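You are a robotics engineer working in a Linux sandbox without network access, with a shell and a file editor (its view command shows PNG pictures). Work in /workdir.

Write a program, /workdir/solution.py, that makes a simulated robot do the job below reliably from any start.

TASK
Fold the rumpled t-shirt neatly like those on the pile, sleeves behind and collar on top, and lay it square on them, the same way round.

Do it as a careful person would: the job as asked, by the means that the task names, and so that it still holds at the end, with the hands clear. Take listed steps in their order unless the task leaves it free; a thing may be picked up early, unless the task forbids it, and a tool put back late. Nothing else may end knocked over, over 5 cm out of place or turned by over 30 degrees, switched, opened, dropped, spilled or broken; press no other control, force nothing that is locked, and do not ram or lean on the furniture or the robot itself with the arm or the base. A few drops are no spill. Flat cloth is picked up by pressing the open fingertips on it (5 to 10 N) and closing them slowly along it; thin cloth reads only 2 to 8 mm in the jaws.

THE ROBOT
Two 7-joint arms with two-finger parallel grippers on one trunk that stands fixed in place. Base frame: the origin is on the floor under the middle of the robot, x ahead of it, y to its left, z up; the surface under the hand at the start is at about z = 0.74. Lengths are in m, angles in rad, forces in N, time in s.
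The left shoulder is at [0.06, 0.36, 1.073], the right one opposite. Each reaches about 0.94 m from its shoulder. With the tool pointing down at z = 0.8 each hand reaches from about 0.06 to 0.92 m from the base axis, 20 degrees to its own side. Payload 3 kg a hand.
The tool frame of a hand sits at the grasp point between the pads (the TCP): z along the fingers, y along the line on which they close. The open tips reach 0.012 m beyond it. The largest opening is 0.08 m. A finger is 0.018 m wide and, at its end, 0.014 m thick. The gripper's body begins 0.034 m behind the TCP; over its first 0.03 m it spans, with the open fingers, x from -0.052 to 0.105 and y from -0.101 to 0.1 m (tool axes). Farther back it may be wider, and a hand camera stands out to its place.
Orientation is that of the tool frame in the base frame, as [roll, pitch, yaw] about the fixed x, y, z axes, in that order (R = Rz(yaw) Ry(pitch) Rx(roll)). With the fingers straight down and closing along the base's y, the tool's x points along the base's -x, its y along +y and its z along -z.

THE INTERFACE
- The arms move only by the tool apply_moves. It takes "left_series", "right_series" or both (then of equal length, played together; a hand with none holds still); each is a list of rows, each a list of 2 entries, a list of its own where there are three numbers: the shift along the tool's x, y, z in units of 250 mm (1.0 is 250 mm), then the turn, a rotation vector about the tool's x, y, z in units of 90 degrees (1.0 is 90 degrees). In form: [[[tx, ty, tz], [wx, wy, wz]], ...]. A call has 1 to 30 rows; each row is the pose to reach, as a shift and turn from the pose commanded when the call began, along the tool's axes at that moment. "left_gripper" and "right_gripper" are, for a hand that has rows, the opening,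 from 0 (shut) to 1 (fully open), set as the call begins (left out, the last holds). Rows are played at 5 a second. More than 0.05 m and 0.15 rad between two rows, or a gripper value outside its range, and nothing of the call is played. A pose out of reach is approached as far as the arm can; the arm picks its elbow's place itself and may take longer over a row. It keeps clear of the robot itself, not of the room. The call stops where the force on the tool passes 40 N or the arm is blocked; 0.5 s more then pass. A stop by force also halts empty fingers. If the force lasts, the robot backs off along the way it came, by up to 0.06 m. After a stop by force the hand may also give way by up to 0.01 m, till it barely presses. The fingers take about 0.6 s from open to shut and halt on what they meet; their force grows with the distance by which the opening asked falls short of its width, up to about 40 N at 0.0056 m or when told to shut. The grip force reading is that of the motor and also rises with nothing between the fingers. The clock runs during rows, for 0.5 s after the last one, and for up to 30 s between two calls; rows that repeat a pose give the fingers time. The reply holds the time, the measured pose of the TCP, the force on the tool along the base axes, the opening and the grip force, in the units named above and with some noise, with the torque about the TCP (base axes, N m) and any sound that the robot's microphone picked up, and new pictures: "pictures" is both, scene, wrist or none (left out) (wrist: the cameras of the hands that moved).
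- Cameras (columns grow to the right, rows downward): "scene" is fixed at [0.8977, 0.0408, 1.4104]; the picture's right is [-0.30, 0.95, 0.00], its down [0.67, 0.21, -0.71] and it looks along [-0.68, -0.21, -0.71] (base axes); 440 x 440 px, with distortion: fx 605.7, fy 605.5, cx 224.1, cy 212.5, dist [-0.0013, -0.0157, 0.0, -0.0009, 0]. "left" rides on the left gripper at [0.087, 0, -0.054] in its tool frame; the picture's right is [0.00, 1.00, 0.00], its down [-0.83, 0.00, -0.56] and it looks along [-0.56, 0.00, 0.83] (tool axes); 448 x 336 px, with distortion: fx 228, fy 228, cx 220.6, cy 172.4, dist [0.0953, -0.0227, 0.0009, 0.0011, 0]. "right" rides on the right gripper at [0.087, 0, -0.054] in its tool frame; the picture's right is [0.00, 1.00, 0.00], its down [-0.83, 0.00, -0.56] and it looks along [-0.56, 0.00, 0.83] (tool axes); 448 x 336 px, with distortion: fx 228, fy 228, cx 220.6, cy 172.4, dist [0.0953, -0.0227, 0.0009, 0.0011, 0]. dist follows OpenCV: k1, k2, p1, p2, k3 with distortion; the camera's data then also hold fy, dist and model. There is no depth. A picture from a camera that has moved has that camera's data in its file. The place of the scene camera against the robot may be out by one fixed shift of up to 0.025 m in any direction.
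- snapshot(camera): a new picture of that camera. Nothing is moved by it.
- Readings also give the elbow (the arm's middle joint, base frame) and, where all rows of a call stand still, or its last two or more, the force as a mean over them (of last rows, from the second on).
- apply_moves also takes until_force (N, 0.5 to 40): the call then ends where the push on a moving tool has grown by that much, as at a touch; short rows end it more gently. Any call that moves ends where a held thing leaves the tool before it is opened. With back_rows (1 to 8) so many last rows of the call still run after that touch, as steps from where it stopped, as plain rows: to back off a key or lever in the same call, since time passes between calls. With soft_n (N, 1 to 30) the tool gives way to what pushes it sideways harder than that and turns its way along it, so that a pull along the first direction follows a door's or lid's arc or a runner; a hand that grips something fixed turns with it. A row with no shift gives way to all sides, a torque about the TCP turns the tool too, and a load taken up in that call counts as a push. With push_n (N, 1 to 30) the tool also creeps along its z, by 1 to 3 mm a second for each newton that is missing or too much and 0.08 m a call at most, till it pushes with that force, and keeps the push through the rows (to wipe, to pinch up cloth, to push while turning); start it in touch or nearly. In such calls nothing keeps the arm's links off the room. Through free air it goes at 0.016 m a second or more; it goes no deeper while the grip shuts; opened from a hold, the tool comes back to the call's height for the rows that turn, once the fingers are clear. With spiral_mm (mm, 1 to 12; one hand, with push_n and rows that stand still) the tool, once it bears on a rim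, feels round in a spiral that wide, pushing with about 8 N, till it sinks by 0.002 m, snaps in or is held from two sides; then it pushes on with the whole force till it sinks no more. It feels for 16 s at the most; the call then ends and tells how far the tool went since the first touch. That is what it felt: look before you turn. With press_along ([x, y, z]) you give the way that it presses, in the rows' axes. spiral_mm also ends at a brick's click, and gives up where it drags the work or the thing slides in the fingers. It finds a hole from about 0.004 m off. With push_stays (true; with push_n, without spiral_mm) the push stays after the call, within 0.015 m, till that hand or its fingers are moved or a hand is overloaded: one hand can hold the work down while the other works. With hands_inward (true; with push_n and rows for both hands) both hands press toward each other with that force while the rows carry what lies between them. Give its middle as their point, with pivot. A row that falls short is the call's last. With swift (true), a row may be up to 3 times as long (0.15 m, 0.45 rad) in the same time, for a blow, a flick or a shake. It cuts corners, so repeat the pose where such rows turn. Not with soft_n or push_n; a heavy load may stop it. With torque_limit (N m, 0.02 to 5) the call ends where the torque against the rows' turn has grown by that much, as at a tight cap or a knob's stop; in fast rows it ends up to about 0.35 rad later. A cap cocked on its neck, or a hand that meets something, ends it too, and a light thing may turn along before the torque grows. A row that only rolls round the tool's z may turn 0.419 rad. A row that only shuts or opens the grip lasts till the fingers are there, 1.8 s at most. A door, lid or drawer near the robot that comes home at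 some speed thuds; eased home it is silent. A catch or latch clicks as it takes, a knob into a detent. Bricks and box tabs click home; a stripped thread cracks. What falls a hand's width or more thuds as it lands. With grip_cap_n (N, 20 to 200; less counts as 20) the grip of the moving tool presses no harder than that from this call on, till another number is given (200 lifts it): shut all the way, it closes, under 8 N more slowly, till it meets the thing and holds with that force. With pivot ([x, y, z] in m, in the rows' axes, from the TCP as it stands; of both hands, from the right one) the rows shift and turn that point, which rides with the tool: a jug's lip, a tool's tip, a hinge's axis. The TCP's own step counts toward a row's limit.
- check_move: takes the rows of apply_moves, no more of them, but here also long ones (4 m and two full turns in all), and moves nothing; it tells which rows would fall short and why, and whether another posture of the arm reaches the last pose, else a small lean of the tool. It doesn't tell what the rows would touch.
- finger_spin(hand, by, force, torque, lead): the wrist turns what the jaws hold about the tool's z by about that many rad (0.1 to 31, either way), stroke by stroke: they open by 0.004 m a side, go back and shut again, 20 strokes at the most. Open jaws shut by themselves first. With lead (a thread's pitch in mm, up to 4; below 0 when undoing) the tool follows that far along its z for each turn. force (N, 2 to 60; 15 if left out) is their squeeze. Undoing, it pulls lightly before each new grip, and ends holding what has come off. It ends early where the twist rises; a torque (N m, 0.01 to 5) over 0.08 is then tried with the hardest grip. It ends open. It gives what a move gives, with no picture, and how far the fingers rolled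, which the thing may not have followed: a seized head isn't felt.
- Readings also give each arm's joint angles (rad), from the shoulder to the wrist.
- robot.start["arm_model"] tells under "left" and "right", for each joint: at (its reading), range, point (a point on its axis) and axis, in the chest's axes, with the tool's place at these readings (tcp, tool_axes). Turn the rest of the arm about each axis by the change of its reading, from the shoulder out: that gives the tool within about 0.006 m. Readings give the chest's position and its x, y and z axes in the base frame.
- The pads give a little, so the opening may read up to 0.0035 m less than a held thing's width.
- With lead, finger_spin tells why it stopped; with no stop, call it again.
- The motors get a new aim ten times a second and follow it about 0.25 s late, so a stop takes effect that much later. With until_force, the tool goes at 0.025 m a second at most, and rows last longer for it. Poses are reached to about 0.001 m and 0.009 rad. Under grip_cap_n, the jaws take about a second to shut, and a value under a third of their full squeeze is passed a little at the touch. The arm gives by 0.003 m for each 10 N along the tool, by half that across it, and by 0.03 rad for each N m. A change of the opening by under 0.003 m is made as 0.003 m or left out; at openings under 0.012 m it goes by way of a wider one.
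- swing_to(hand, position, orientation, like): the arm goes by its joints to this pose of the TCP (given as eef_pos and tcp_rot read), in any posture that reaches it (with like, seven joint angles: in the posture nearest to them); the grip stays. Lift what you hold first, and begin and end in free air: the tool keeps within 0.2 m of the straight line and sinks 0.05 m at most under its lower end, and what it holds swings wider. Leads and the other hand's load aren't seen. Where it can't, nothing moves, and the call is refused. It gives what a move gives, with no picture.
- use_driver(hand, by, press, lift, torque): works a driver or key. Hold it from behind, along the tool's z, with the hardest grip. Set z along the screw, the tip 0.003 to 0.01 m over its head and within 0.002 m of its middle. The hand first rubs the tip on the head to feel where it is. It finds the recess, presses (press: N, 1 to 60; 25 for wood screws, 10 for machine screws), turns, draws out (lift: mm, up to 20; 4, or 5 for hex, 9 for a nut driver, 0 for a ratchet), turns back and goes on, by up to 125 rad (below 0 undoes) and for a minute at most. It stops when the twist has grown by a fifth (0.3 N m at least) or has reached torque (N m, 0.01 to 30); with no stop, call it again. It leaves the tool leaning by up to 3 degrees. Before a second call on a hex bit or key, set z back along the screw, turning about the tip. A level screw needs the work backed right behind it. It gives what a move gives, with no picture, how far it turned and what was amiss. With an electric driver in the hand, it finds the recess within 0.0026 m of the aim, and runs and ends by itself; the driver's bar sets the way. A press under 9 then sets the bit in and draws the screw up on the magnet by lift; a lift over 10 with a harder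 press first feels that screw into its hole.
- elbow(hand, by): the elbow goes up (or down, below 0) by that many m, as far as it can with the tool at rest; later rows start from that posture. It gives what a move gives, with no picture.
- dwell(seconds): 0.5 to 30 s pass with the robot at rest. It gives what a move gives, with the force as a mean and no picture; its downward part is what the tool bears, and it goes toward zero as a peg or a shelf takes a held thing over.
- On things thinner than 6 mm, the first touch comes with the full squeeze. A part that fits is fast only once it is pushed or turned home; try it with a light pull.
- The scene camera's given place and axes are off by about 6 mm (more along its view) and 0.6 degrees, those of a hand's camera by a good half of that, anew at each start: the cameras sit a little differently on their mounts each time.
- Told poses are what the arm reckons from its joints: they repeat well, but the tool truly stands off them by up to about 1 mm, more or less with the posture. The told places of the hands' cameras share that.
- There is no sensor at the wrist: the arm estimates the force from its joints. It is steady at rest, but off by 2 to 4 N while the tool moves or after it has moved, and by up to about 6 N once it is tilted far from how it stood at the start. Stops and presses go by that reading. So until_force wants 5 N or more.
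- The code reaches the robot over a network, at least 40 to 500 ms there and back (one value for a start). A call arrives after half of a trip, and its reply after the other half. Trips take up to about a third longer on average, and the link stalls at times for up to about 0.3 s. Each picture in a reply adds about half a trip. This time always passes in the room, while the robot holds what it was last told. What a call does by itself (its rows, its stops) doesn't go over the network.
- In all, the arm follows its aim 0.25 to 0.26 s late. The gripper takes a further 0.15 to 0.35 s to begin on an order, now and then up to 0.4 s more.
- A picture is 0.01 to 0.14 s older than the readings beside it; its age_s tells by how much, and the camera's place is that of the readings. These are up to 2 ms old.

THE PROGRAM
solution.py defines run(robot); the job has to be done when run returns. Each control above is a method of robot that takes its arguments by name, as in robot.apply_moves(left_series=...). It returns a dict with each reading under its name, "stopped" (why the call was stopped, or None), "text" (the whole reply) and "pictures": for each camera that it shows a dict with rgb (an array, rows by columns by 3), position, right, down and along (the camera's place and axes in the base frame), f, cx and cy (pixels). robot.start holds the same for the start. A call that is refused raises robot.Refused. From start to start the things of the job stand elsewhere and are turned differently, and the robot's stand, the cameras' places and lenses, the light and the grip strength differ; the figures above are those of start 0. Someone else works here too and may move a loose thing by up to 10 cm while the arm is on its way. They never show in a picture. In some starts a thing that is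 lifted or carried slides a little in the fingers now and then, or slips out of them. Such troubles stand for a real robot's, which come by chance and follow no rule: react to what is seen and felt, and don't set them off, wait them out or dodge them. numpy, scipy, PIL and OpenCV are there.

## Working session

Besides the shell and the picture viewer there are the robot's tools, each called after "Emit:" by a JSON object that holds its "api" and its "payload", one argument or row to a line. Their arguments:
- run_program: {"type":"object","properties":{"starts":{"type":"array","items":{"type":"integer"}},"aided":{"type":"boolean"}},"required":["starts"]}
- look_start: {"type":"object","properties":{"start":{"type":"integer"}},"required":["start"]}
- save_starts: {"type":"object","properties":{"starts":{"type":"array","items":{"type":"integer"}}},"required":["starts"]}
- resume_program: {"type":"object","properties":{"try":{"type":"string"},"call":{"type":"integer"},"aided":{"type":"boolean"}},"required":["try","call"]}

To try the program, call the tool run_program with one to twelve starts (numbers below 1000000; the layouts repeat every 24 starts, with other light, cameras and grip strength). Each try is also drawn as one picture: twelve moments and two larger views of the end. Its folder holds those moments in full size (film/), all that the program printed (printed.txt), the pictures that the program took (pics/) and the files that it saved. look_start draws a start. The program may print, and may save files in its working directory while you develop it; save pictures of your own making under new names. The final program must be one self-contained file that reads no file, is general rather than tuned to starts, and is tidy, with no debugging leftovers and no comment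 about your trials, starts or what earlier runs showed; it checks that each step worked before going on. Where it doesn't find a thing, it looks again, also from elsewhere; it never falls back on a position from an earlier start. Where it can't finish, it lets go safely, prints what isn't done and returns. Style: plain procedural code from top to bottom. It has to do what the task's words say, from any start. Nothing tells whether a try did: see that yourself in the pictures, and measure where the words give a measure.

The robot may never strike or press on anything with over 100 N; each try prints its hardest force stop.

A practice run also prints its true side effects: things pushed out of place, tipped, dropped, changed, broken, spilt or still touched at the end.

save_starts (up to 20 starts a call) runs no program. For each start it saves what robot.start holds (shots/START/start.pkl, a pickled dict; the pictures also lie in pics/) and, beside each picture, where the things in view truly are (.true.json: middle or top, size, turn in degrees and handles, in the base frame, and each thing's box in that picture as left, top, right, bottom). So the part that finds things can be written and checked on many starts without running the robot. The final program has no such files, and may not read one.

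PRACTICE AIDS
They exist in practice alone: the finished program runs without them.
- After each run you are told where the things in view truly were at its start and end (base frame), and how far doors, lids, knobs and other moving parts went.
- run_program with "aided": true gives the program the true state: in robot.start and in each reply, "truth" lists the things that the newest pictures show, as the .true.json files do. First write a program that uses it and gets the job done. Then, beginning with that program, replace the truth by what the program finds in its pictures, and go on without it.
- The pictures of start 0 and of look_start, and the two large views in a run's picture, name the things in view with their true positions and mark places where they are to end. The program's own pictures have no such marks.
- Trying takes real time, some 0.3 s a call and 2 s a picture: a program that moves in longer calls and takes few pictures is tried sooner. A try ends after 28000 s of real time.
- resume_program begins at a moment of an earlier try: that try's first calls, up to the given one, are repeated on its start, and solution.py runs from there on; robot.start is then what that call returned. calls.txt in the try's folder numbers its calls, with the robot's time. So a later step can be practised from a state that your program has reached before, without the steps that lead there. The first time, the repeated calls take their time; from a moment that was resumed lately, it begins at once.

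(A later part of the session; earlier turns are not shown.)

```bash
cd /workdir; ls dev runs | head -150; wc -l dev/*.py; cat dev/p1_motion.py
```

```text
dev:
build.py
e1.py
e2.py
e3.py
endshow.py
fit.py
fitshow.py
kin.py
lib.py
mock.py
mont.py
old_p3.txt
p1_motion.py
p2_vision.py
p3_steps.py
p9_dev.py
planshow.py
seq.sh
show.py
t1.py
t2.py
t3.py
t4.py
tr.py
variants.py
x_exp.py
x_pinch.py
x_probe.py
x_swing.py

runs:
003_start1
004_start8
005_start8
006_start14
006_start19
006_start3
006_start8
007_start0
007_start14
007_start18
007_start2
007_start22
007_start4
007_start6
007_start8
008_start0
008_start1
008_start13
008_start14
008_start18
008_start2
008_start20
008_start23
008_start3
008_start6
008_start7
008_start8
009_start3
010_start3
011_start3
012_start3
013_start3
014_start3
015_start3
016_start3
017_start0
017_start1
017_start11
017_start13
017_start14
017_start17
017_start18
017_start20
017_start3
017_start4
017_start5
017_start6
018_start0
018_start1
018_start11
018_start13
018_start14
018_start17
018_start18
018_start20
018_start3
018_start4
018_start5
018_start6
019_start11
020_start0
020_start1
020_start11
020_start13
020_start14
020_start17
020_start18
020_start20
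020_start3
020_start4
020_start5
020_start6
   11 dev/build.py
   17 dev/e1.py
   23 dev/e2.py
   40 dev/e3.py
   30 dev/endshow.py
   60 dev/fit.py
   20 dev/fitshow.py
   42 dev/kin.py
  179 dev/lib.py
   68 dev/mock.py
   14 dev/mont.py
  215 dev/p1_motion.py
  167 dev/p2_vision.py
  488 dev/p3_steps.py
   31 dev/p9_dev.py
   37 dev/planshow.py
   29 dev/show.py
   14 dev/t1.py
   15 dev/t2.py
   13 dev/t3.py
   18 dev/t4.py
    6 dev/tr.py
    1 dev/variants.py
   83 dev/x_exp.py
   44 dev/x_pinch.py
   26 dev/x_probe.py
   15 dev/x_swing.py
 1706 total
import cv2
import numpy as np
from scipy.spatial.transform import Rotation as Rot

HANDS = ("left", "right")
SIDE = {"left": 1.0, "right": -1.0}
OTHER = {"left": "right", "right": "left"}
DOWN = np.diag([-1.0, 1.0, -1.0])
TIP = 0.012                    # the fingertips reach this far beyond the TCP
S = {}                         # the robot, its newest readings, and what is known of the room


class Trouble(Exception):
    """A step did not work."""


# ---------------------------------------------------------------- arms
# A pose is [x, y, z, yaw, lean about x, lean about y] (m, degrees); all angles 0 is fingers down, camera towards the robot.

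def unit(v):
    return np.asarray(v, float) / max(np.linalg.norm(v), 1e-9)


def heading(v):
    return float(np.degrees(np.arctan2(v[1], v[0])))


def along(angle):
    return np.array([np.cos(np.radians(angle)), np.sin(np.radians(angle))])


def wrap(angle):
    return (angle + 180) % 360 - 180


def pose(xy, z, yaw, lean=(0, 0)):
    return np.array([xy[0], xy[1], z, yaw, lean[0], lean[1]], float)


def axes(q):
    return (Rot.from_rotvec([q[4], q[5], 0], degrees=True) * Rot.from_euler("z", q[3], degrees=True)).as_matrix() @ DOWN


def shoulder(hand):
    return np.array([0.06, 0.36 * SIDE[hand], 1.073])


def easy_yaw(hand, xy):
    """The yaw in the middle of the last joint's range."""
    return heading(np.asarray(xy[:2]) - shoulder(hand)[:2]) - 45 * SIDE[hand]


def stretch_of(hand, q):
    """Distance from shoulder to wrist; the arm manages 0.215 to 0.719 m."""
    z = axes(q)[:, 2]
    c = q[:3] - 0.207 * z - shoulder(hand)
    return np.hypot(c @ z, np.linalg.norm(c - (c @ z) * z) - 0.088)


def lean_of(q):
    return np.linalg.norm(q[4:])


def in_reach(hand, q):
    return 0.245 < stretch_of(hand, q) < 0.695 + 0.0003 * lean_of(q)


def reachable(hand, q, about=None):
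    """The pose, leant (about the given axis, if any) no more than the arm needs to get there."""
    out = unit(q[:2] - shoulder(hand)[:2])
    way = np.array([out[1], -out[0]])
    if about is not None:
        way = about * np.sign(about @ way + 1e-9)
    q = q.copy()
    for _ in range(90):
        if in_reach(hand, q) or lean_of(q) > 67:
            break
        q[4:] += way if stretch_of(hand, q) > 0.5 else -way
    return q


def tip_pose(hand, xy, z, yaw, lean=(0, 0), about=None):
    """The pose with the fingertips at that place."""
    easy = easy_yaw(hand, xy)
    q = pose(xy, z, easy + wrap(yaw - easy), lean)
    for _ in range(2):
        q[:3] = [*xy, z] - TIP * axes(q)[:, 2]
        q = reachable(hand, q, about)
    return q


def measured(hand):
    p = np.array(S["now"][hand + "_eef_pos"], float)
    R = Rot.from_euler("xyz", S["now"][hand + "_tcp_rot"]).as_matrix()
    lean = unit(np.cross([0, 0, -1], R[:, 2])) * np.degrees(np.arccos(np.clip(-R[2, 2], -1, 1)))
    yaw = heading(Rot.from_rotvec(-lean, degrees=True).apply(-R[:, 0]))
    middle = easy_yaw(hand, p)
    return pose(p, p[2], middle + wrap(yaw - middle), lean)


def at(hand):
    return S["aim"][hand].copy()


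def raised(q, dz):
    return q + [0, 0, dz, 0, 0, 0]


def turn_between(a, b):
    return Rot.from_matrix(axes(a).T @ axes(b)).as_rotvec()


def play(rows, grip=None, **options):
    """Plays rows of poses, one list for each hand; False if the arms were stopped or fell short."""
    for i in range(0, len(next(iter(rows.values()))), 30):
        call = dict(options)
        for hand, path in rows.items():
            base = at(hand)
            call[hand + "_series"] = [[(axes(base).T @ (q - base)[:3] / 0.25).tolist(),
                                       (turn_between(base, q) / (np.pi / 2)).tolist()] for q in path[i:i + 30]]
            if grip and hand in grip and i == 0:
                call[hand + "_gripper"] = float(grip[hand])
        S["now"] = S["robot"].apply_moves(**call)
        arrived = not S["now"]["stopped"]
        for hand, path in rows.items():
            want, got = path[i:i + 30][-1], measured(hand)
            miss, twist = np.linalg.norm((want - got)[:3]), np.linalg.norm(turn_between(want, got))
            S["aim"][hand] = want if miss < 0.007 and twist < 0.04 and not S["now"]["stopped"] and "push_n" not in options else got
            arrived &= miss < 0.025 and twist < 0.2
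        note(rows, i, arrived, options)  #DEV
        if not arrived:
            return False
    return True


def go(goals, grip=None, step=0.045, wait=0, hold=0, **options):
    """Moves the hands in step through their way points; wait and hold are rows at rest before and after."""
    goals = {hand: np.atleast_2d(g) for hand, g in goals.items()}
    legs = max(len(g) for g in goals.values())
    rows = {hand: [at(hand)] * (wait + 1) for hand in goals}
    for k in range(legs):
        ends = {hand: (rows[hand][-1], g[min(k, len(g) - 1)]) for hand, g in goals.items()}
        ends = {hand: (a, reachable(hand, b)) for hand, (a, b) in ends.items()}
        n = max(max(np.linalg.norm((b - a)[:3]) / step, np.linalg.norm((b - a)[3:]) / 8.2) for a, b in ends.values())
        for n in range(max(1, int(np.ceil(n))), 400):
            leg = {hand: [a] + [reachable(hand, a + (b - a) * j / n) for j in range(1, n + 1)] for hand, (a, b) in ends.items()}
            if all(np.linalg.norm(turn_between(a, b)) < 0.147 for path in leg.values() for a, b in zip(path, path[1:])):
                break
        for hand in goals:
            rows[hand] += leg[hand][1:]
    return play({hand: path[1:] + path[-1:] * hold for hand, path in rows.items()}, grip, **options)


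def move(goals, **options):
    if not go(goals, **options):
        raise Trouble(S["now"]["stopped"] or "an arm fell short")


def through(stages, **options):
    """Moves through stages, each of which has a pose for every moving hand."""
    move({hand: [stage[hand] for stage in stages] for hand in stages[0]}, **options)


def swing(hand, q):
    """Takes an empty hand to the pose by its joints, into the plain posture: elbow up, and no joint wound round."""
    out = np.radians(heading(q[:2] - shoulder(hand)[:2]))
    plain = [-SIDE[hand] * out, 0.3, 0, 2.0, 0, 0.8, SIDE[hand] * np.radians(q[3] - easy_yaw(hand, q)) - np.pi / 4]
    try:
        S["now"] = S["robot"].swing_to(hand=hand, position=q[:3].tolist(), like=[float(angle) for angle in plain],
                                       orientation=Rot.from_matrix(axes(q)).as_euler("xyz").tolist())
    except S["robot"].Refused as refusal:
        log("REFUSED", hand, np.round(q, 2), str(refusal)[:300])  #DEV
        return move({hand: q})
    S["aim"][hand] = measured(hand)
    note({hand: [q]}, 0, not S["now"]["stopped"], {})  #DEV
    if S["now"]["stopped"]:
        raise Trouble(S["now"]["stopped"])


def above_things(hand):
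    return raised(at(hand), max(0, S["table"] + 0.16 - at(hand)[2]))


def parking(hand):
    y = 0.42 + (S["bench"][1] if hand == "left" and "bench" in S else 0.0)
    return pose([0.36, y * SIDE[hand]], S["table"] + 0.40, -45 * SIDE[hand])


def travel(goals):
    """Takes empty hands up, opens them and brings them to those poses."""
    if not go({hand: [above_things(hand), q] for hand, q in goals.items()}, grip={hand: 1 for hand in goals}, hold=1):
        for hand, q in goals.items():
            swing(hand, reachable(hand, q))


def holds(hand):
    return 0.0008 < S["now"][hand + "_width"] < 0.02


def press(hands, force):
    """Lets the fingertips creep down till they bear on something."""
    for _ in range(8):
        before = {hand: at(hand)[2] for hand in hands}
        play({hand: [raised(at(hand), -0.001)] * 6 for hand in hands}, push_n=force)
        hands = [hand for hand in hands if before[hand] - at(hand)[2] > 0.002
                 and not (at(hand)[2] < S["table"] + TIP + 0.007 and S["now"][hand + "_ft_force"][2] > 2)]
        if not hands:
            return


def height_at(xy, guess):
    """Feels for the surface there."""
    move({"right": [tip_pose("right", xy, guess + up, 0) for up in (0.15, 0.018)]}, grip={"right": 0.4})
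    press(["right"], 5)
    return at("right")[2] - TIP + 0.001
```

```bash
cd /workdir; cat dev/p2_vision.py; cat dev/variants.py; cat dev/p9_dev.py; cat dev/build.py
```

```text
# ---------------------------------------------------------------- pictures
# Pictures are redrawn as maps of a level plane: up is +x, left is +y.

RES, X0, X1, Y0, Y1 = 0.002, 0.12, 1.16, -0.80, 0.90
MAP = (round((X1 - X0) / RES), round((Y1 - Y0) / RES))


def to_xy(px):
    px = np.asarray(px, float)
    return np.stack([X1 - px[..., 1] * RES, Y1 - px[..., 0] * RES], -1)


def to_px(xy):
    xy = np.asarray(xy, float)
    return np.stack([(Y1 - xy[..., 1]) / RES, (X1 - xy[..., 0]) / RES], -1)


GRID = to_xy(np.stack(np.meshgrid(np.arange(MAP[1]), np.arange(MAP[0])), -1))


def map_of(pic, z):
    d = np.dstack([GRID, np.full(MAP, z)]) - pic["position"]
    depth = np.maximum(d @ pic["along"], 1e-6)
    x, y = d @ pic["right"] / depth, d @ pic["down"] / depth
    k1, k2, p1, p2, k3 = pic["dist"]
    r2 = np.minimum(x * x + y * y, 3.0)
    gain = 1 + k1 * r2 + k2 * r2 ** 2 + k3 * r2 ** 3
    u = (x * gain + 2 * p1 * x * y + p2 * (r2 + 2 * x * x)) * pic["f"] + pic["cx"]
    v = (y * gain + 2 * p2 * x * y + p1 * (r2 + 2 * y * y)) * pic["fy"] + pic["cy"]
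    u[r2 > 2.2] = -10
    return cv2.remap(pic["rgb"], u.astype(np.float32), v.astype(np.float32), cv2.INTER_LINEAR)


def raster(outline):
    return cv2.fillPoly(np.zeros(MAP, np.uint8), [np.round(to_px(outline) * 8).astype(np.int32)], 1, shift=3) > 0


def area_of(outline):
    return cv2.contourArea(outline.astype(np.float32))


def dyed(rgb):
    """Where the picture has the shirts' colour."""
    f = cv2.GaussianBlur(rgb.astype(np.float32), (0, 0), 0.8)
    return (f[..., 1] + f[..., 2] - 2 * f[..., 0]) / (f.sum(-1) + 15) > 0.24


def outlines(mask):
    """The outlines of the dyed patches, largest first; gaps where a print runs over an edge are bridged."""
    mask = cv2.morphologyEx(mask.astype(np.uint8), cv2.MORPH_OPEN, np.ones((3, 3), np.uint8))
    mask = cv2.morphologyEx(mask, cv2.MORPH_CLOSE, cv2.getStructuringElement(cv2.MORPH_ELLIPSE, (17, 17)))
    found = [to_xy(c[:, 0]) for c in cv2.findContours(mask, cv2.RETR_EXTERNAL, cv2.CHAIN_APPROX_NONE)[0]]
    return sorted((c for c in found if area_of(c) > 0.006), key=area_of, reverse=True)


def view_pose(xy, height, slant):
    """The pose from which a hand's camera, at that height and slanting forward so far, has xy in its middle."""
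    q = pose([0, 0], 0, 0, (0, 34 - slant))
    q[:3] = np.array([xy[0] - height * np.tan(np.radians(slant)), xy[1], S["table"] + height]) - axes(q) @ [0.087, 0, -0.054]
    return q


def picture(hand, tag=""):
    reply = S["robot"].snapshot(camera=hand)
    keep(reply, hand, tag)  #DEV
    return reply["pictures"][hand]


# ---------------------------------------------------------------- the shirt's pattern
# (u, v) are across the shirt from its middle, and down it from the tips of the collar.

HALF = np.array([[0, 0.018], [0.028, 0.014], [0.05, 0.0], [0.092, 0.022], [0.135, 0.045], [0.19, 0.078],
                 [0.242, 0.112], [0.194, 0.192], [0.157, 0.183], [0.152, 0.432], [0, 0.432]])
PATTERN = np.vstack([HALF, HALF[-2:0:-1] * [-1, 1]])
LENGTH = HALF[-1, 1]
FOLDED = 0.53 * LENGTH         # from the collar to the fold across


def resample(outline, step=0.005):
    """Evenly spaced points of a closed outline, and their outward normals."""
    q = np.vstack([outline, outline[:1]])
    s = np.r_[0, np.cumsum(np.linalg.norm(np.diff(q, axis=0), axis=1))]
    t = np.arange(0, s[-1] - step / 2, step)
    p = np.column_stack([np.interp(t, s, q[:, 0]), np.interp(t, s, q[:, 1])])
    d = np.roll(p, -2, 0) - np.roll(p, 2, 0)
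    n = np.column_stack([d[:, 1], -d[:, 0]]) / np.maximum(np.linalg.norm(d, axis=1, keepdims=True), 1e-9)
    return p, n * np.sign(np.sum(q[:-1, 0] * q[1:, 1] - q[1:, 0] * q[:-1, 1]))


EDGE, NORMAL = resample(PATTERN)


def rot2(angle):
    c, s = along(angle)
    return np.array([[c, -s], [s, c]])


def place(frame, uv):
    """Pattern to base; a frame is [x, y of the collar, heading in which the collar points]; +u is then to the left."""
    return np.asarray(uv, float) @ rot2(frame[2] + 90).T + frame[:2]


def unplace(frame, xy):
    return (np.asarray(xy, float) - frame[:2]) @ rot2(frame[2] + 90)


def match(frame, edge, normal, points, normals):
    P, N = place(frame, edge), normal @ rot2(frame[2] + 90).T
    D = np.linalg.norm(P[:, None] - points[None], axis=2) + 0.05 * (N @ normals.T < 0.75)
    return P, N, points[D.argmin(1)], D.min(1)


def refine(frame, edge, normal, points, normals):
    frame = np.array(frame, float)
    for scale in (0.02, 0.015, 0.01, 0.01, 0.007, 0.007):
        P, N, Q, d = match(frame, edge, normal, points, normals)
        w = np.exp(-0.5 * (d / scale) ** 2) + 1e-9
        c = w @ P / w.sum()
        A = np.column_stack([N, N[:, 1] * (P - c)[:, 0] - N[:, 0] * (P - c)[:, 1]])
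        x = np.linalg.solve((A.T * w) @ A + np.diag([0.3, 0.3, 0.003]), (A.T * w) @ np.sum((Q - P) * N, 1))
        frame[:2] = rot2(np.degrees(x[2])) @ (frame[:2] - c) + c + x[:2]
        frame[2] = wrap(frame[2] + np.degrees(x[2]))
    return frame


def fit_pattern(outline):
    """Lays the flat pattern where it explains most of the outline."""
    points, normals = resample(outline)
    weight = np.where(EDGE[:, 1] < 0.2, 1.0, 0.6)
    cloth, middle, seeds, best = raster(outline), outline.mean(0), [], None
    for angle in range(0, 360, 6):
        R = rot2(angle + 90)
        i, j = np.nonzero(NORMAL @ R.T @ normals.T > 0.97)
        t = points[j] - (EDGE[i] - [0, 0.2]) @ R.T - middle
        votes = cv2.GaussianBlur(np.histogram2d(t[:, 0], t[:, 1], 75, [[-0.3, 0.3]] * 2, weights=weight[i])[0], (0, 0), 1.0)
        peak = (np.array(np.unravel_index(votes.argmax(), votes.shape)) + 0.5) * 0.008 - 0.3
        seeds.append((votes.max(), [*(middle + peak - R @ [0, 0.2]), angle]))
    for _, frame in sorted(seeds, reverse=True)[:16]:
        frame = refine(frame, EDGE, NORMAL, points, normals)
        off = match(frame, EDGE, NORMAL, points, normals)[3]
        flat = raster(place(frame, PATTERN))
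        outside = (cloth & ~flat).sum() / cloth.sum()
        score = weight @ np.exp(-0.5 * (off / 0.008) ** 2) / weight.sum() - 0.5 * outside
        if best is None or score > best["score"]:
            best = dict(frame=frame, score=score, outside=outside, cover=(cloth & flat).sum() / flat.sum(), off=off)
    return best



def crossing(uv, axis, value):
    """The least and the greatest other coordinate at which an outline passes that u (axis 0) or v (axis 1)."""
    on = uv[abs(uv[:, axis] - value) < 0.004, 1 - axis]
    if not len(on):
        raise Trouble("the shirt is out of shape")
    return np.array([on.min(), on.max()])


def neck_of(outline, frame):
    """The middle between the collar's tips, and how far the outline there strays from the pattern."""
    points, normals = resample(outline)
    uv = unplace(frame, points)
    collar = (abs(EDGE[:, 0]) < 0.08) & (EDGE[:, 1] < 0.1)
    top = uv[abs(uv[:, 0]) < 0.07, 1].min()
    found = [refine([*place(frame, [u, top]), frame[2]], EDGE[collar], NORMAL[collar], points, normals) for u in (-0.02, 0, 0.02)]
    misfit = [match(f, EDGE[collar], NORMAL[collar], points, normals)[3].mean() for f in found]
    return found[np.argmin(misfit)][:2], min(misfit)
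VARIANTS = [dict(line=[0.078, 0.074], drag1=0.02, drag2=0.008, mid=0.045, limit=400, shots=1), dict(line=[0.072, 0.072], drag1=0.02, drag2=0.008, mid=0.045, limit=400, shots=1)]


import time, pickle
V = {}
def log(*a):
    with open("log.txt", "a") as f: print(*a, file=f)
def dev_begin(robot):
    S["t0"] = time.time(); S["n"] = 0; S["calls"] = 0
    k = int(abs(robot.start["left_eef_pos"][0]) * 1e4)
    key = START_KEYS.get(tuple(np.round(robot.start["left_eef_pos"], 2)), k)
    V.update(VARIANTS[key % len(VARIANTS)]); log("variant", V)
def note(rows, i, arrived, options):
    import inspect
    S["calls"] += 1
    r = S["now"]; who = [f.function for f in inspect.stack()[2:6] if f.function not in ("go", "move", "<module>", "run")][:2]
    s = f"#{S['calls']} {'<'.join(who)} t={r['clock']:.1f}/{time.time()-S['t0']:.0f}"
    for h in rows:
        s += f" | {h[0]} {np.round(measured(h)[:3],3).tolist()} {np.round(measured(h)[3:]).astype(int).tolist()} F{r[h+'_ft_force']} w={r[h+'_width']} g={r[h+'_grasp_force']} j{np.round(r[h+'_joint angles'],1).tolist()}"
    if not arrived and "until_force" not in options:
        s += f" SHORT {r['stopped']} want " + str({h: np.round(p[i:i+30][-1], 3).tolist() for h, p in rows.items()}) + " :: " + r["text"].split("clock")[0][:400].replace("\n", " ") + str([r[h + "_joint angles"] for h in HANDS])
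    elif "until_force" in options: s += " touched" if r["stopped"] else " free"
    log(s)
def keep(reply, cam, tag):
    S["n"] += 1; S["calls"] += 1
    name = f"{S['n']:02d}_{tag}_{cam[0]}"
    pic = reply["pictures"][cam]
    pickle.dump({"pic": pic, "truth": reply.get("truth"), "S": {k: v for k, v in S.items() if k not in ("robot", "now")}}, open(name + ".pkl", "wb"))
    log(f"#{S['calls']} pic", name)
def shot(hands, tag):
    if V.get("shots"):
        for h in hands: picture(h, tag)
import sys, pickle, numpy as np, glob
starts=[int(s) for s in sys.argv[1].split(',')] if len(sys.argv)>1 and sys.argv[1] else []
keys={}
for i,s in enumerate(starts):
    try: keys[tuple(float(x) for x in np.round(pickle.load(open(f'/workdir/shots/{s}/start.pkl','rb'))['left_eef_pos'],2))]=i
    except FileNotFoundError: pass
src=''.join(open(f).read() for f in sorted(glob.glob('/workdir/dev/p[0-9]_*.py')))
src+=f"\nSTART_KEYS = {keys!r}\n"+open('/workdir/dev/variants.py').read()
for x in sys.argv[2:]: src+=open(f'/workdir/dev/{x}.py').read()
open('/workdir/solution.py','w').write(src)
compile(src,'solution.py','exec')
```

```bash
cd /workdir; cat dev/p3_steps.py
```

```text
# ---------------------------------------------------------------- looking round

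def pile_shape(pic, z):
    """Middle, collar heading, width and length of the pile's outline at that height, and the middle of its print."""
    mask = dyed(map_of(pic, z))
    found = [c for c in outlines(mask) if "pile" not in S or np.linalg.norm(c.mean(0) - S["pile"]["middle"]) < 0.2]
    prints = [cv2.erode(raster(c).astype(np.uint8), np.ones((7, 7))).astype(bool) & ~mask for c in found]
    if not found or max(p.sum() for p in prints) < 200:
        raise Trouble("the pile is not in view")
    best = int(np.argmax([p.sum() for p in prints]))
    printed = GRID[prints[best]].mean(0)
    middle, size, angle = cv2.minAreaRect(found[best].astype(np.float32))
    angle += 90 * (size[1] > size[0])
    angle += 180 * (along(angle) @ (printed - middle) > 0)
    return dict(middle=np.array(middle), angle=wrap(angle), width=min(size), length=max(size), printed=printed,
                print_area=prints[best].sum() * RES ** 2, outline=found[best])


def view_pile(tag=""):
    travel({"left": parking("left"), "right": view_pose(S["pile"]["middle"], 0.45, 4)})
    return picture("right", tag)


def measure_pile(pic):
    top = S["pile"]["top"]
    S["pile"] = dict(pile_shape(pic, top - 0.008), top=top)
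    S["pile"]["printed"], S["pile"]["print_area"] = (pile_shape(pic, top)[key] for key in ("printed", "print_area"))
    log("pile", {k: np.round(v, 4).tolist() for k, v in S["pile"].items() if k != "outline"})  #DEV


def survey():
    """Finds the table's height and near edge, the pile, and a place to work."""
    for xy in ([0.58, -0.15], [0.6, -0.45], [0.7, 0.0]):
        travel({"left": parking("left"), "right": view_pose(xy, 0.56, 14)})
        first = picture("right", "survey")
        try:
            middle = pile_shape(first, S["table"] + 0.05)["middle"]
            break
        except Trouble:
            continue
    else:
        raise Trouble("the pile was not found")
    top = map_of(first, S["table"])
    grey = cv2.GaussianBlur(top.astype(np.float32).mean(-1), (0, 0), 1.5)
    col, row = to_px(middle + [0, 0.2]).astype(int)
    strip = np.median(grey[row:, col - 40:col + 40], axis=1)
    S["near"] = X1 - (row + np.argmax(strip < 0.6 * np.median(strip[:60]))) * RES
    room = cv2.distanceTransform((~dyed(top)).astype(np.uint8), cv2.DIST_L2, 5) * RES
    bare = GRID[(room > 0.13) & (GRID[..., 0] > max(0.34, S["near"] + 0.04)) & (GRID[..., 1] > middle[1])]
    spot = bare[np.argmin(np.linalg.norm(bare - middle - [-0.15, 0.25], axis=1))]
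    S["table"] = height_at(spot, S["table"])
    S["pile"] = dict(middle=middle)
    second = view_pile("pile")
    seen = [pile_shape(pic, S["table"])["printed"] for pic in (first, second)]
    a, b = [(pic["position"][:2] - s) / (pic["position"][2] - S["table"]) for pic, s in zip((first, second), seen)]
    height = (seen[1] - seen[0]) @ (a - b) / ((a - b) @ (a - b))
    S["pile"]["top"] = height_at(pile_shape(second, S["table"] + height)["middle"], S["table"] + height + 0.005)
    measure_pile(second)
    S["bench"] = np.array([max(S["near"] + 0.03, 0.355) + LENGTH, max(0.0, pile_side() + 0.27), 0.0])
    S["shirt"] = place(S["bench"], [0, 0.24])
    log("table", S["table"], "near", S["near"], "bench", S["bench"])  #DEV


def pile_frame():
    pile = S["pile"]
    return np.array([*(pile["middle"] + along(pile["angle"]) * (FOLDED - pile["length"] / 2)), pile["angle"]])


def pile_box(margin):
    w, l = S["pile"]["width"] / 2 + margin, FOLDED + margin
    return place(pile_frame(), [[-w, -margin], [w, -margin], [w, l], [-w, l]])


def pile_side():
    """The y of the pile's left side."""
    return pile_box(0.0)[:, 1].max()


def look(hand, xy, tag="", also=None):
    """The shirt on the table: its outline, where its print shows, and whether the picture cuts it off."""
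    travel({**(also or {}), hand: view_pose(xy, 0.56, 14)})
    pic = picture(hand, tag)
    eye, box = pic["position"], pile_box(0.016)
    shadow = eye[:2] + (box - eye[:2]) * (eye[2] - S["table"]) / (eye[2] - S["pile"]["top"])
    top = map_of(pic, S["table"] + 0.004)
    mask = dyed(top) & ~raster(cv2.convexHull(np.vstack([box, shadow]).astype(np.float32))[:, 0])
    found = outlines(mask)
    if not found:
        raise Trouble("the shirt is not in view")
    cloth = raster(found[0]).astype(np.uint8)
    bright = top.sum(-1) > np.median(top[cloth > 0].sum(-1))
    return dict(outline=found[0], printed=(cv2.erode(cloth, np.ones((7, 7))) > 0) & ~mask & bright,
                cut=(top.sum(-1)[cv2.dilate(cloth, np.ones((7, 7))) > 0] == 0).sum() > 20)


def find_shirt(tag=""):
    """Looks for the shirt with both hands free, from several places if need be."""
    xy = S["shirt"]
    for shift in ([0.15, 0.3], [0.15, -0.4], [-0.1, 0.2], [0, 0]):
        hand = "left" if xy[1] > -0.15 else "right"
        try:
            view = look(hand, xy, tag, {OTHER[hand]: parking(OTHER[hand])})
        except Trouble:
            xy = place(S["bench"], [0, 0.24]) + shift
            continue
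        xy = S["shirt"] = np.clip(view["outline"].mean(0), [0.45, -0.5], [0.85, 0.6])
        if not view["cut"]:
            return view
    raise Trouble("the shirt was not found")


# ---------------------------------------------------------------- taking hold

def body(q, margin=0.0):
    """The corners of the gripper body's underside."""
    x0, x1, y = -0.052 - margin, 0.105 + margin, 0.101 + margin
    return np.array([[x0, -y, -0.034], [x1, -y, -0.034], [x1, y, -0.034], [x0, y, -0.034]]) @ axes(q).T + q[:3]


def overlap(a, b):
    return cv2.intersectConvexConvex(a[:, :2].astype(np.float32), b[:, :2].astype(np.float32))[0] > 1e-6


def flat_pose(hand, xy, yaw):
    """A pose with both fingertips on the table."""
    return tip_pose(hand, xy, S["table"], yaw, about=along(yaw + 90))


def grasps(hand, xy, closing, turn=0.0):
    """Free poses at xy with their bodies; the best close nearest to that heading and leave the wrist room for the turn."""
    options = []
    for off in range(-180, 180, 10):
        q = flat_pose(hand, xy, closing + 90 + off)
        strain = max(abs(q[3] - easy_yaw(hand, xy)), abs(q[3] + turn - easy_yaw(hand, xy)))
        room = body(q, 0.008)
        if (in_reach(hand, q) and abs(q[3] - easy_yaw(hand, xy)) < 150 and body(q)[:, 2].min() > S["table"] + 0.008
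                and not overlap(room, pile_box(0.0))):
            options.append((min(abs(off), 180 - abs(off)) ** 2 / 30 + 0.8 * lean_of(q) + 0.1 * strain + 10 * max(0, strain - 135), q, room))
    return options


def cheapest(options):
    return min(options, key=lambda option: option[0])[1] if options else None


def grasp_pose(hand, xy, closing, avoid=None):
    return cheapest([o for o in grasps(hand, xy, closing) if avoid is None or not overlap(o[2], body(avoid, 0.008))])


def grasp_pair(left, right, turn):
    lefts, rights = grasps("left", *left, turn), grasps("right", *right, turn)
    return cheapest([(a[0] + b[0], {"left": a[1], "right": b[1]}) for a in lefts for b in rights if not overlap(a[2], b[2])])


def pinch(poses, opening=0.04, clear=0.014):
    """Presses the open fingertips on the cloth and closes them along it."""
    hands = sorted(poses, key=lambda hand: SIDE[hand] * at(hand)[1])
    for hand in hands:
        swing(hand, reachable(hand, raised(poses[hand], 0.2)))
    for _ in range(2):
        through([{hand: raised(poses[hand], up) for hand in hands} for up in (0.05, clear)], grip={hand: opening / 0.08 for hand in hands})
        press(hands, 7)
        play({hand: [at(hand)] * 2 for hand in hands}, {hand: 0 for hand in hands}, push_n=7)
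        hands = [hand for hand in hands if not holds(hand)]
        if not hands:
            return
    raise Trouble("the fingers caught no cloth")


def let_go(hands, opening=0.04):
    move({hand: raised(at(hand), 0.10) for hand in hands}, grip={hand: opening / 0.08 for hand in hands}, wait=5)


def tip_of(outline, way, inset=0.015):
    """A spot just inside the outline's farthest point that way, and the heading across that tip."""
    p = outline[np.argmax(outline @ way)]
    inward = unit(unit(outline[np.linalg.norm(outline - p, axis=1) < 0.04].mean(0) - p) - way)
    return p + inset * inward, heading(inward) + 90


# ---------------------------------------------------------------- opening the shirt out

def draw_out(hand):
    """Lifts the held shirt clear and lays it out in a line towards the hand's own side."""
    s, z = SIDE[hand], S["table"]
    x, y, yaw = max(0.5, S["near"] + 0.24), max(0.0, pile_side() + 0.33), -70 * s
    move({hand: [raised(at(hand), 0.15), pose([x, y - 0.08 * s], z + 0.56, yaw), pose([x, y - 0.15 * s], z + 0.50, yaw),
                 pose([x, y + 0.24 * s], z + 0.06, yaw)], OTHER[hand]: [above_things(OTHER[hand]), parking(OTHER[hand])]})


def lay(end, way, depth, widest):
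    """Lifts the shirt by both hands, draws it taut and lays it down trailing, with the hands going that way to end."""
    left, right = at("left"), at("right")
    middle, span = (left + right)[:2] / 2, np.linalg.norm((left - right)[:2])
    angle, final = 90 + wrap(heading(left - right) - 90), 90 + wrap(2 * way) / 2
    yaws = {hand: at(hand)[3] - angle for hand in HANDS}

    def pair(centre, up, angle, span):
        poses = {}
        for hand in HANDS:
            xy = centre + SIDE[hand] * along(angle) * span / 2
            easy = easy_yaw(hand, xy)
            poses[hand] = tip_pose(hand, xy, S["table"] + up, np.clip(yaws[hand] + angle, easy - 135, easy + 135))
        return poses

    for back in np.arange(depth + 0.05, 0.2, -0.01):
        start = end - back * along(way)
        if all(in_reach(hand, q) and lean_of(q) < 50 for hand, q in pair(start, depth + 0.04, final, max(span, widest)).items()):
            break
    through([pair(middle + (start - middle) * t, 0.12 + (depth - 0.08) * min(1, 1.5 * t), angle + (final - angle) * t, span)
             for t in (0, 1 / 3, 2 / 3, 1)])
    if widest > span + 0.005:
        firm = all(S["now"][hand + "_grasp_force"] > 10 for hand in HANDS)
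        go(pair(start, depth + 0.04, final, widest if firm else max(span, 0.9 * widest)), step=0.005, until_force=5)
        tips = [at(hand)[:3] + TIP * axes(at(hand))[:, 2] for hand in HANDS]
        span = max(span, np.linalg.norm(tips[0] - tips[1]) - 0.008)
    log("span", round(span, 3), "back", round(back, 2))  #DEV
    if not all(holds(hand) for hand in HANDS):
        raise Trouble("the shirt slipped")
    through([pair(end - along(way) * b, up, final, span) for b, up in ((back - 0.02, depth), (0.06, 0.05), (0, 0.015))])
    let_go(HANDS)
    S["shirt"] = end - along(way) * (0.45 * depth)


def untangle(hand, grasp):
    """Takes the shirt by its farthest tip, hand over hand, till the hands have two far corners; lays it out by them."""
    pinch({hand: grasp}, 0.045, 0.018)
    for count in range(7):
        draw_out(hand)
        held, other = at(hand)[:2], OTHER[hand]
        outline = look(other, held - [0, 0.39 * SIDE[hand]], "line")["outline"]
        far = outline[np.argmax(np.linalg.norm(outline - held, axis=1))]
        log("length", round(np.linalg.norm(far - held), 3))  #DEV
        grasp = grasp_pose(other, *tip_of(outline, unit(far - held)), avoid=at(hand))
        if grasp is None:
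            raise Trouble("the other hand cannot get at the shirt")
        pinch({other: grasp}, 0.045)
        if np.linalg.norm(far - held) > (0.425 if count < 4 else 0.39) or count == 6:
            break
        let_go([hand])
        hand = other
    lay(np.array([max(0.42, S["near"] + 0.06), max(0.0, pile_side() + 0.36)]), 180, 0.32, 0.55)


def shows_print(view, fit):
    chest = raster(place(fit["frame"], [[-0.07, 0.06], [0.07, 0.06], [0.07, 0.2], [-0.07, 0.2]])) & raster(view["outline"])
    return (view["printed"] & chest).sum() > 0.1 * chest.sum() + 20


def corner_spots(outline, fit, face_up):
    """Where to pinch, and along which heading, at those corners that the outline shows; by name and by whose side it is."""
    frame, spots = fit["frame"], {}
    if fit["score"] < 0.27 or fit["cover"] < 0.44:
        return spots
    for hand in HANDS:
        s = SIDE[hand] * (1 if face_up else -1)
        uv = unplace(frame, outline) * [s, 1]
        gap = np.linalg.norm(uv - HALF[9], axis=1)
        if gap.min() < (0.09 if fit["cover"] > 0.7 else 0.06):
            near = uv[gap < gap.min() + 0.05]
            spots["hem", hand] = place(frame, (near[np.argmax(near.sum(1))] - [0.027, 0.015]) * [s, 1]), frame[2] - s * 90
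        gap = np.linalg.norm(uv - [0.15, 0.054], axis=1)
        if gap.min() < 0.05:
            spots["shoulders", hand] = place(frame, (uv[np.argmin(gap)] - [0.007, -0.013]) * [s, 1]), frame[2] - s * 62
    return spots


def spread(view, fit, face_up, done):
    """One step towards a shirt that lies flat and face up with its collar away; done lists the earlier steps."""
    outline, spots = view["outline"], corner_spots(view["outline"], fit, face_up)
    lays = {"shoulders": (place(S["bench"], [0, 0.07]), 0, 0.40, 0.31), "hem": (place(S["bench"], [0, LENGTH - 0.015]), 180, 0.42, 0.26)}
    stuck = len(done) > 5 and "untangle" not in done[-5:] and "fold" not in done[-5:]
    for name in sorted(lays, key=lambda name: name in done[-1:]) if face_up and not stuck else ():
        left, right = spots.get((name, "left")), spots.get((name, "right"))
        if not left or not right or np.linalg.norm(left[0] - right[0]) < 0.2 or abs(wrap(heading(left[0] - right[0]) - 90)) > 75:
            continue
        poses = grasp_pair(left, right, wrap(90 - heading(left[0] - right[0])))
        if poses:
            done.append(name)
            log("==", name)  #DEV
            pinch(poses)
            return lay(*lays[name])
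    count = done.count("untangle")
    done.append("untangle")
    log("== untangle")  #DEV
    starts = [(hand, tip_of(outline, unit(spots["hem", hand][0] - outline.mean(0)))) for hand in HANDS if ("hem", hand) in spots]
    starts += [(hand, tip_of(outline, along(73 + 135 * count), 0.02)) for hand in (HANDS if count % 2 else HANDS[::-1])]
    for hand, spot in starts:
        grasp = grasp_pose(hand, *spot)
        if grasp is not None:
            return untangle(hand, grasp)
    raise Trouble("no hand can get at the shirt")


# ---------------------------------------------------------------- folding

def flat_frame(view, fit):
    """The shirt's frame if it lies flat enough to be folded, else None."""
    if fit["cover"] < 0.8 or abs(wrap(fit["frame"][2] - S["pile"]["angle"])) > 25:
        return None
    outline = view["outline"]
    neck, misfit = neck_of(outline, fit["frame"])
    uv = unplace(fit["frame"], outline)
    waist = place(fit["frame"], [np.mean([crossing(uv, 1, v).mean() for v in (0.32, 0.35, 0.38)]), 0.35])
    frame = np.array([*neck, heading(neck - waist)])
    uv = unplace(frame, outline)
    hem = np.array([crossing(uv, 0, u)[1] for u in (-0.09, 0, 0.09)])
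    width = np.array([np.ptp(crossing(uv, 1, v)) for v in (0.25, 0.31, 0.38)])
    shoulders = np.array([crossing(uv, 0, u)[0] for u in (-0.1, 0.1)])
    printed = view["printed"].sum() * RES ** 2 / S["pile"]["print_area"]
    log("flat?", *(np.round(x, 3).tolist() for x in (frame, misfit, hem, width, shoulders, printed)), "print at", np.round(unplace(frame, GRID[view["printed"]].mean(0)), 3))  #DEV
    good = (misfit < 0.007 and hem.min() > 0.408 and np.ptp(hem) < 0.028 and all(width > [0.28, 0.275, 0.25])
            and abs(shoulders - 0.026).max() < 0.018 and printed > 0.88)
    return frame if good else None


def fold_line(v):
    """How far from the middle the sides are folded; less at the hem, whose flaps spread when it is turned under."""
    return np.interp(v, [0.04, 0.41], V["line"])


def tuck(frame, outline, s, drag):
    """Lifts the shirt along the fold line on side s, so that the side and its sleeve hang down, and lays it back on them."""
    uv, (u0, u1) = unplace(frame, outline), s * fold_line([0, LENGTH])
    ends = place(frame, [[u0, crossing(uv, 0, u0)[0] + 0.022], [u1, crossing(uv, 0, u1)[1] - 0.02]])
    axis = heading(ends[0] - ends[1])
    far = min(HANDS, key=lambda hand: lean_of(flat_pose(hand, ends[0], axis + 180)) + 22 * (SIDE[hand] == s) * (abs(frame[1]) < 0.07)
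              + 22 * (SIDE[hand] * frame[1] < -0.07))
    pinch({far: flat_pose(far, ends[0], axis + 180), OTHER[far]: flat_pose(OTHER[far], ends[1], axis)}, 0.036, 0.012)
    out, taut = along(axis + 90 * s), 0.004 * along(axis)
    held = {hand: at(hand) + [*(taut if hand == far else -taut), 0, 0, 0, 0] for hand in HANDS}

    def path(*stages):
        return {hand: [q + [*(out * shift), up, 0, 0, 0] for shift, up in stages] for hand, q in held.items()}

    go(path((-0.03, 0.06), (-0.09, 0.125), (-0.15, 0.16)), step=0.025)
    if not all(holds(hand) and at(hand)[2] > held[hand][2] + 0.11 for hand in HANDS):
        raise Trouble("the side was not lifted")
    move(path((-0.10, 0.115), (drag / 2 - 0.05, 0.06), (drag - 0.024, 0.025), (drag - 0.012, 0.008)), step=0.025)
    let_go(HANDS, 0.032)


STATIONS = np.arange(0.06, 0.40, 0.03)


def sides_of(outline, frame):
    """The right and the left edge (u) at each station down the shirt."""
    uv = unplace(frame, outline)
    return np.array([crossing(uv, 1, v) for v in STATIONS]).T


def moved(frame, offsets, share=1.0):
    """The frame laid along a line that is given by its u at each station."""
    slope, offset = np.polyfit(STATIONS, offsets, 1)
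    return np.array([*place(frame, [share * offset, 0]), frame[2] - np.degrees(slope)])


def fold_sides(frame, outline):
    """Folds both sides behind; gives the strip's frame and outline."""
    tuck(frame, outline, -1, V["drag1"])
    outline = find_shirt("side")["outline"]
    frame = np.array([*neck_of(outline, frame)[0], frame[2]])
    stray = sides_of(outline, frame)[0] + fold_line(STATIONS) + 0.002
    log("edge", np.round(stray, 3).tolist(), np.round(frame, 3).tolist())  #DEV
    if np.ptp(stray) > 0.035 or abs(stray[0]) > 0.02:
        raise Trouble("the first side did not fold straight")
    frame = moved(frame, stray, 0.4)
    tuck(frame, outline, 1, V["drag2"])
    view = find_shirt("side")
    outline = view["outline"]
    neck, misfit = neck_of(outline, frame)
    frame = np.array([*neck, frame[2]])
    frame = moved(frame, sides_of(outline, frame).mean(0))
    edges, uv, off_centre = sides_of(outline, frame), unplace(frame, outline), unplace(frame, neck)[0]
    log("strip", np.round(frame, 3).tolist(), "neck off", round(off_centre, 3), "misfit", round(misfit, 4), "v", np.round([uv[:, 1].min(), uv[:, 1].max()], 3),  #DEV
        "print at", np.round(unplace(frame, GRID[view["printed"]].mean(0)), 3), round(view["printed"].sum() * RES ** 2 / S["pile"]["print_area"], 2), (edges * 1000).astype(int).tolist())  #DEV
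    if abs(abs(edges) - fold_line(STATIONS) - 0.002).max() > 0.02 or abs(off_centre) > 0.018 or abs(uv[:, 1].max() - LENGTH) > 0.025:
        raise Trouble("the sides did not fold straight")
    return frame, outline


def lay_on_pile(frame, outline):
    """Lifts the strip by its middle, so that it hangs in two, and lays it on the pile with the collar's half on top."""
    measure_pile(view_pile("pile"))
    fold = FOLDED - 0.004
    right, left = crossing(unplace(frame, outline), 1, fold)
    span = left - right - 0.036
    frame = np.array([*place(frame, [(left + right) / 2, 0]), frame[2]])

    def pair(frame, v, z, lean):
        leans = {"left": lean, "right": 8 * along(frame[2])}
        return {hand: tip_pose(hand, place(frame, [SIDE[hand] * span / 2, v]), z, frame[2] - 90 * SIDE[hand], leans[hand]) for hand in HANDS}

    apart = -(8 + 100 * max(0, 0.15 - span)) * along(frame[2])
    pinch(pair(frame, fold, S["table"], apart), V["mid"], 0.016)
    through([pair(frame, fold - on, S["table"] + up, apart) for on, up in ((0, 0.015), (0.10, 0.135), (0.16, 0.245), (0.12, 0.325))], step=0.025)
    pile, top = pile_frame(), S["pile"]["top"]
    outward, level = 34 * along(heading(pile[:2] - shoulder("left")[:2]) - 90), -26 * along(pile[2])
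    first = next((v for v in np.arange(0.012, 0.06, 0.002) if in_reach("left", pair(pile, v, top + 0.205, outward)["left"])), 0.06)
    last = FOLDED - 0.012 + min((first - 0.012) / 2, 0.008)
    log("first", first)  #DEV
    through([pair(pile, first + 0.004, top + 0.25, outward)], step=0.025, hold=3)
    shot(["right"], "hang")  #DEV
    path = ((first, 0.205, outward), ((first + last) / 2, 0.107, outward), (last - 0.017, 0.036, level), (last, 0.018, level))
    through([pair(pile, v, top + up, lean) for v, up, lean in path], step=0.025)
    let_go(HANDS, 0.036)


def lies_square():
    """Whether the shirt lies neatly on the pile: nothing stands out, and its print lies over that of the others."""
    pic, pile = view_pile("end"), S["pile"]
    uv = unplace(pile_frame(), pile_shape(pic, pile["top"] + 0.015)["outline"])
    printed = pile_shape(pic, pile["top"] + 0.028)
    off = np.diff(unplace(pile_frame(), [pile["printed"], printed["printed"]]), axis=0)[0]
    log("end uv", np.round(uv.min(0), 3), np.round(uv.max(0), 3), "print off", np.round(off, 3), round(printed["print_area"] / pile["print_area"], 2))  #DEV
    return (abs(uv[:, 0]).max() < 0.115 and uv[:, 1].min() > -0.022 and uv[:, 1].max() < FOLDED + 0.025
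            and abs(off[0]) < 0.02 and -0.03 < off[1] < 0.018 and printed["print_area"] > 0.85 * pile["print_area"])


def take_back():
    """Takes the shirt off the pile again."""
    pinch({"right": tip_pose("right", S["pile"]["middle"], S["pile"]["top"], 0)}, 0.05, 0.035)
    move({"right": raised(at("right"), 0.42)})
    draw_out("right")
    let_go(["right"])
    S["shirt"] = at("right")[:2] + [0, 0.18]


def set_down():
    """Gets the shirt out of the hands and onto the table after a step has gone wrong."""
    holding = sorted((hand for hand in HANDS if holds(hand) and at(hand)[2] > S["table"] + 0.07), key=lambda hand: -at(hand)[2])
    try:
        if holding:
            play({OTHER[holding[0]]: [at(OTHER[holding[0]])] * 4}, {OTHER[holding[0]]: 1})
            travel({OTHER[holding[0]]: parking(OTHER[holding[0]])})
            draw_out(holding[0])
    except Trouble:
        pass
    go({hand: above_things(hand) for hand in HANDS}, grip={hand: 0.5 for hand in HANDS}, wait=5)


def job():
    survey()
    done = []
    for _ in range(30):
        if S["now"]["clock"] > V["limit"]: break  #DEV
        try:
            view = find_shirt("laid")
            fit = fit_pattern(view["outline"])
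            face_up = shows_print(view, fit)
            log("fit", *(np.round(fit[k], 3) for k in ("frame", "score", "outside", "cover")), "up" if face_up else "down")  #DEV
            frame = flat_frame(view, fit) if face_up else None
            if frame is None:
                spread(view, fit, face_up, done)
                continue
            done.append("fold")
            log("== fold")  #DEV
            lay_on_pile(*fold_sides(frame, view["outline"]))
            if lies_square():
                return True
            log("== rejected")  #DEV
            if not V.get("redo"): return False  #DEV
            take_back()
        except Trouble as trouble:
            log("TROUBLE", trouble)  #DEV
            print("Trying again:", trouble)
            done.append("trouble")
            set_down()
    return False


def run(robot):
    S.update(robot=robot, now=robot.start, table=0.74)
    S["aim"] = {hand: measured(hand) for hand in HANDS}
    dev_begin(robot)  #DEV
    try:
        finished = job()
    except (Trouble, robot.Refused) as trouble:
        log("FATAL", trouble)  #DEV
        print(trouble)
        finished = False
    except Exception:  #DEV
        import traceback; log(traceback.format_exc()); finished = False  #DEV
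    for hand in HANDS:
        go({hand: [above_things(hand), parking(hand)]}, grip={hand: 1})
    print("The shirt lies folded on the pile." if finished else "Not done: the shirt does not lie neatly folded on the pile.")
```

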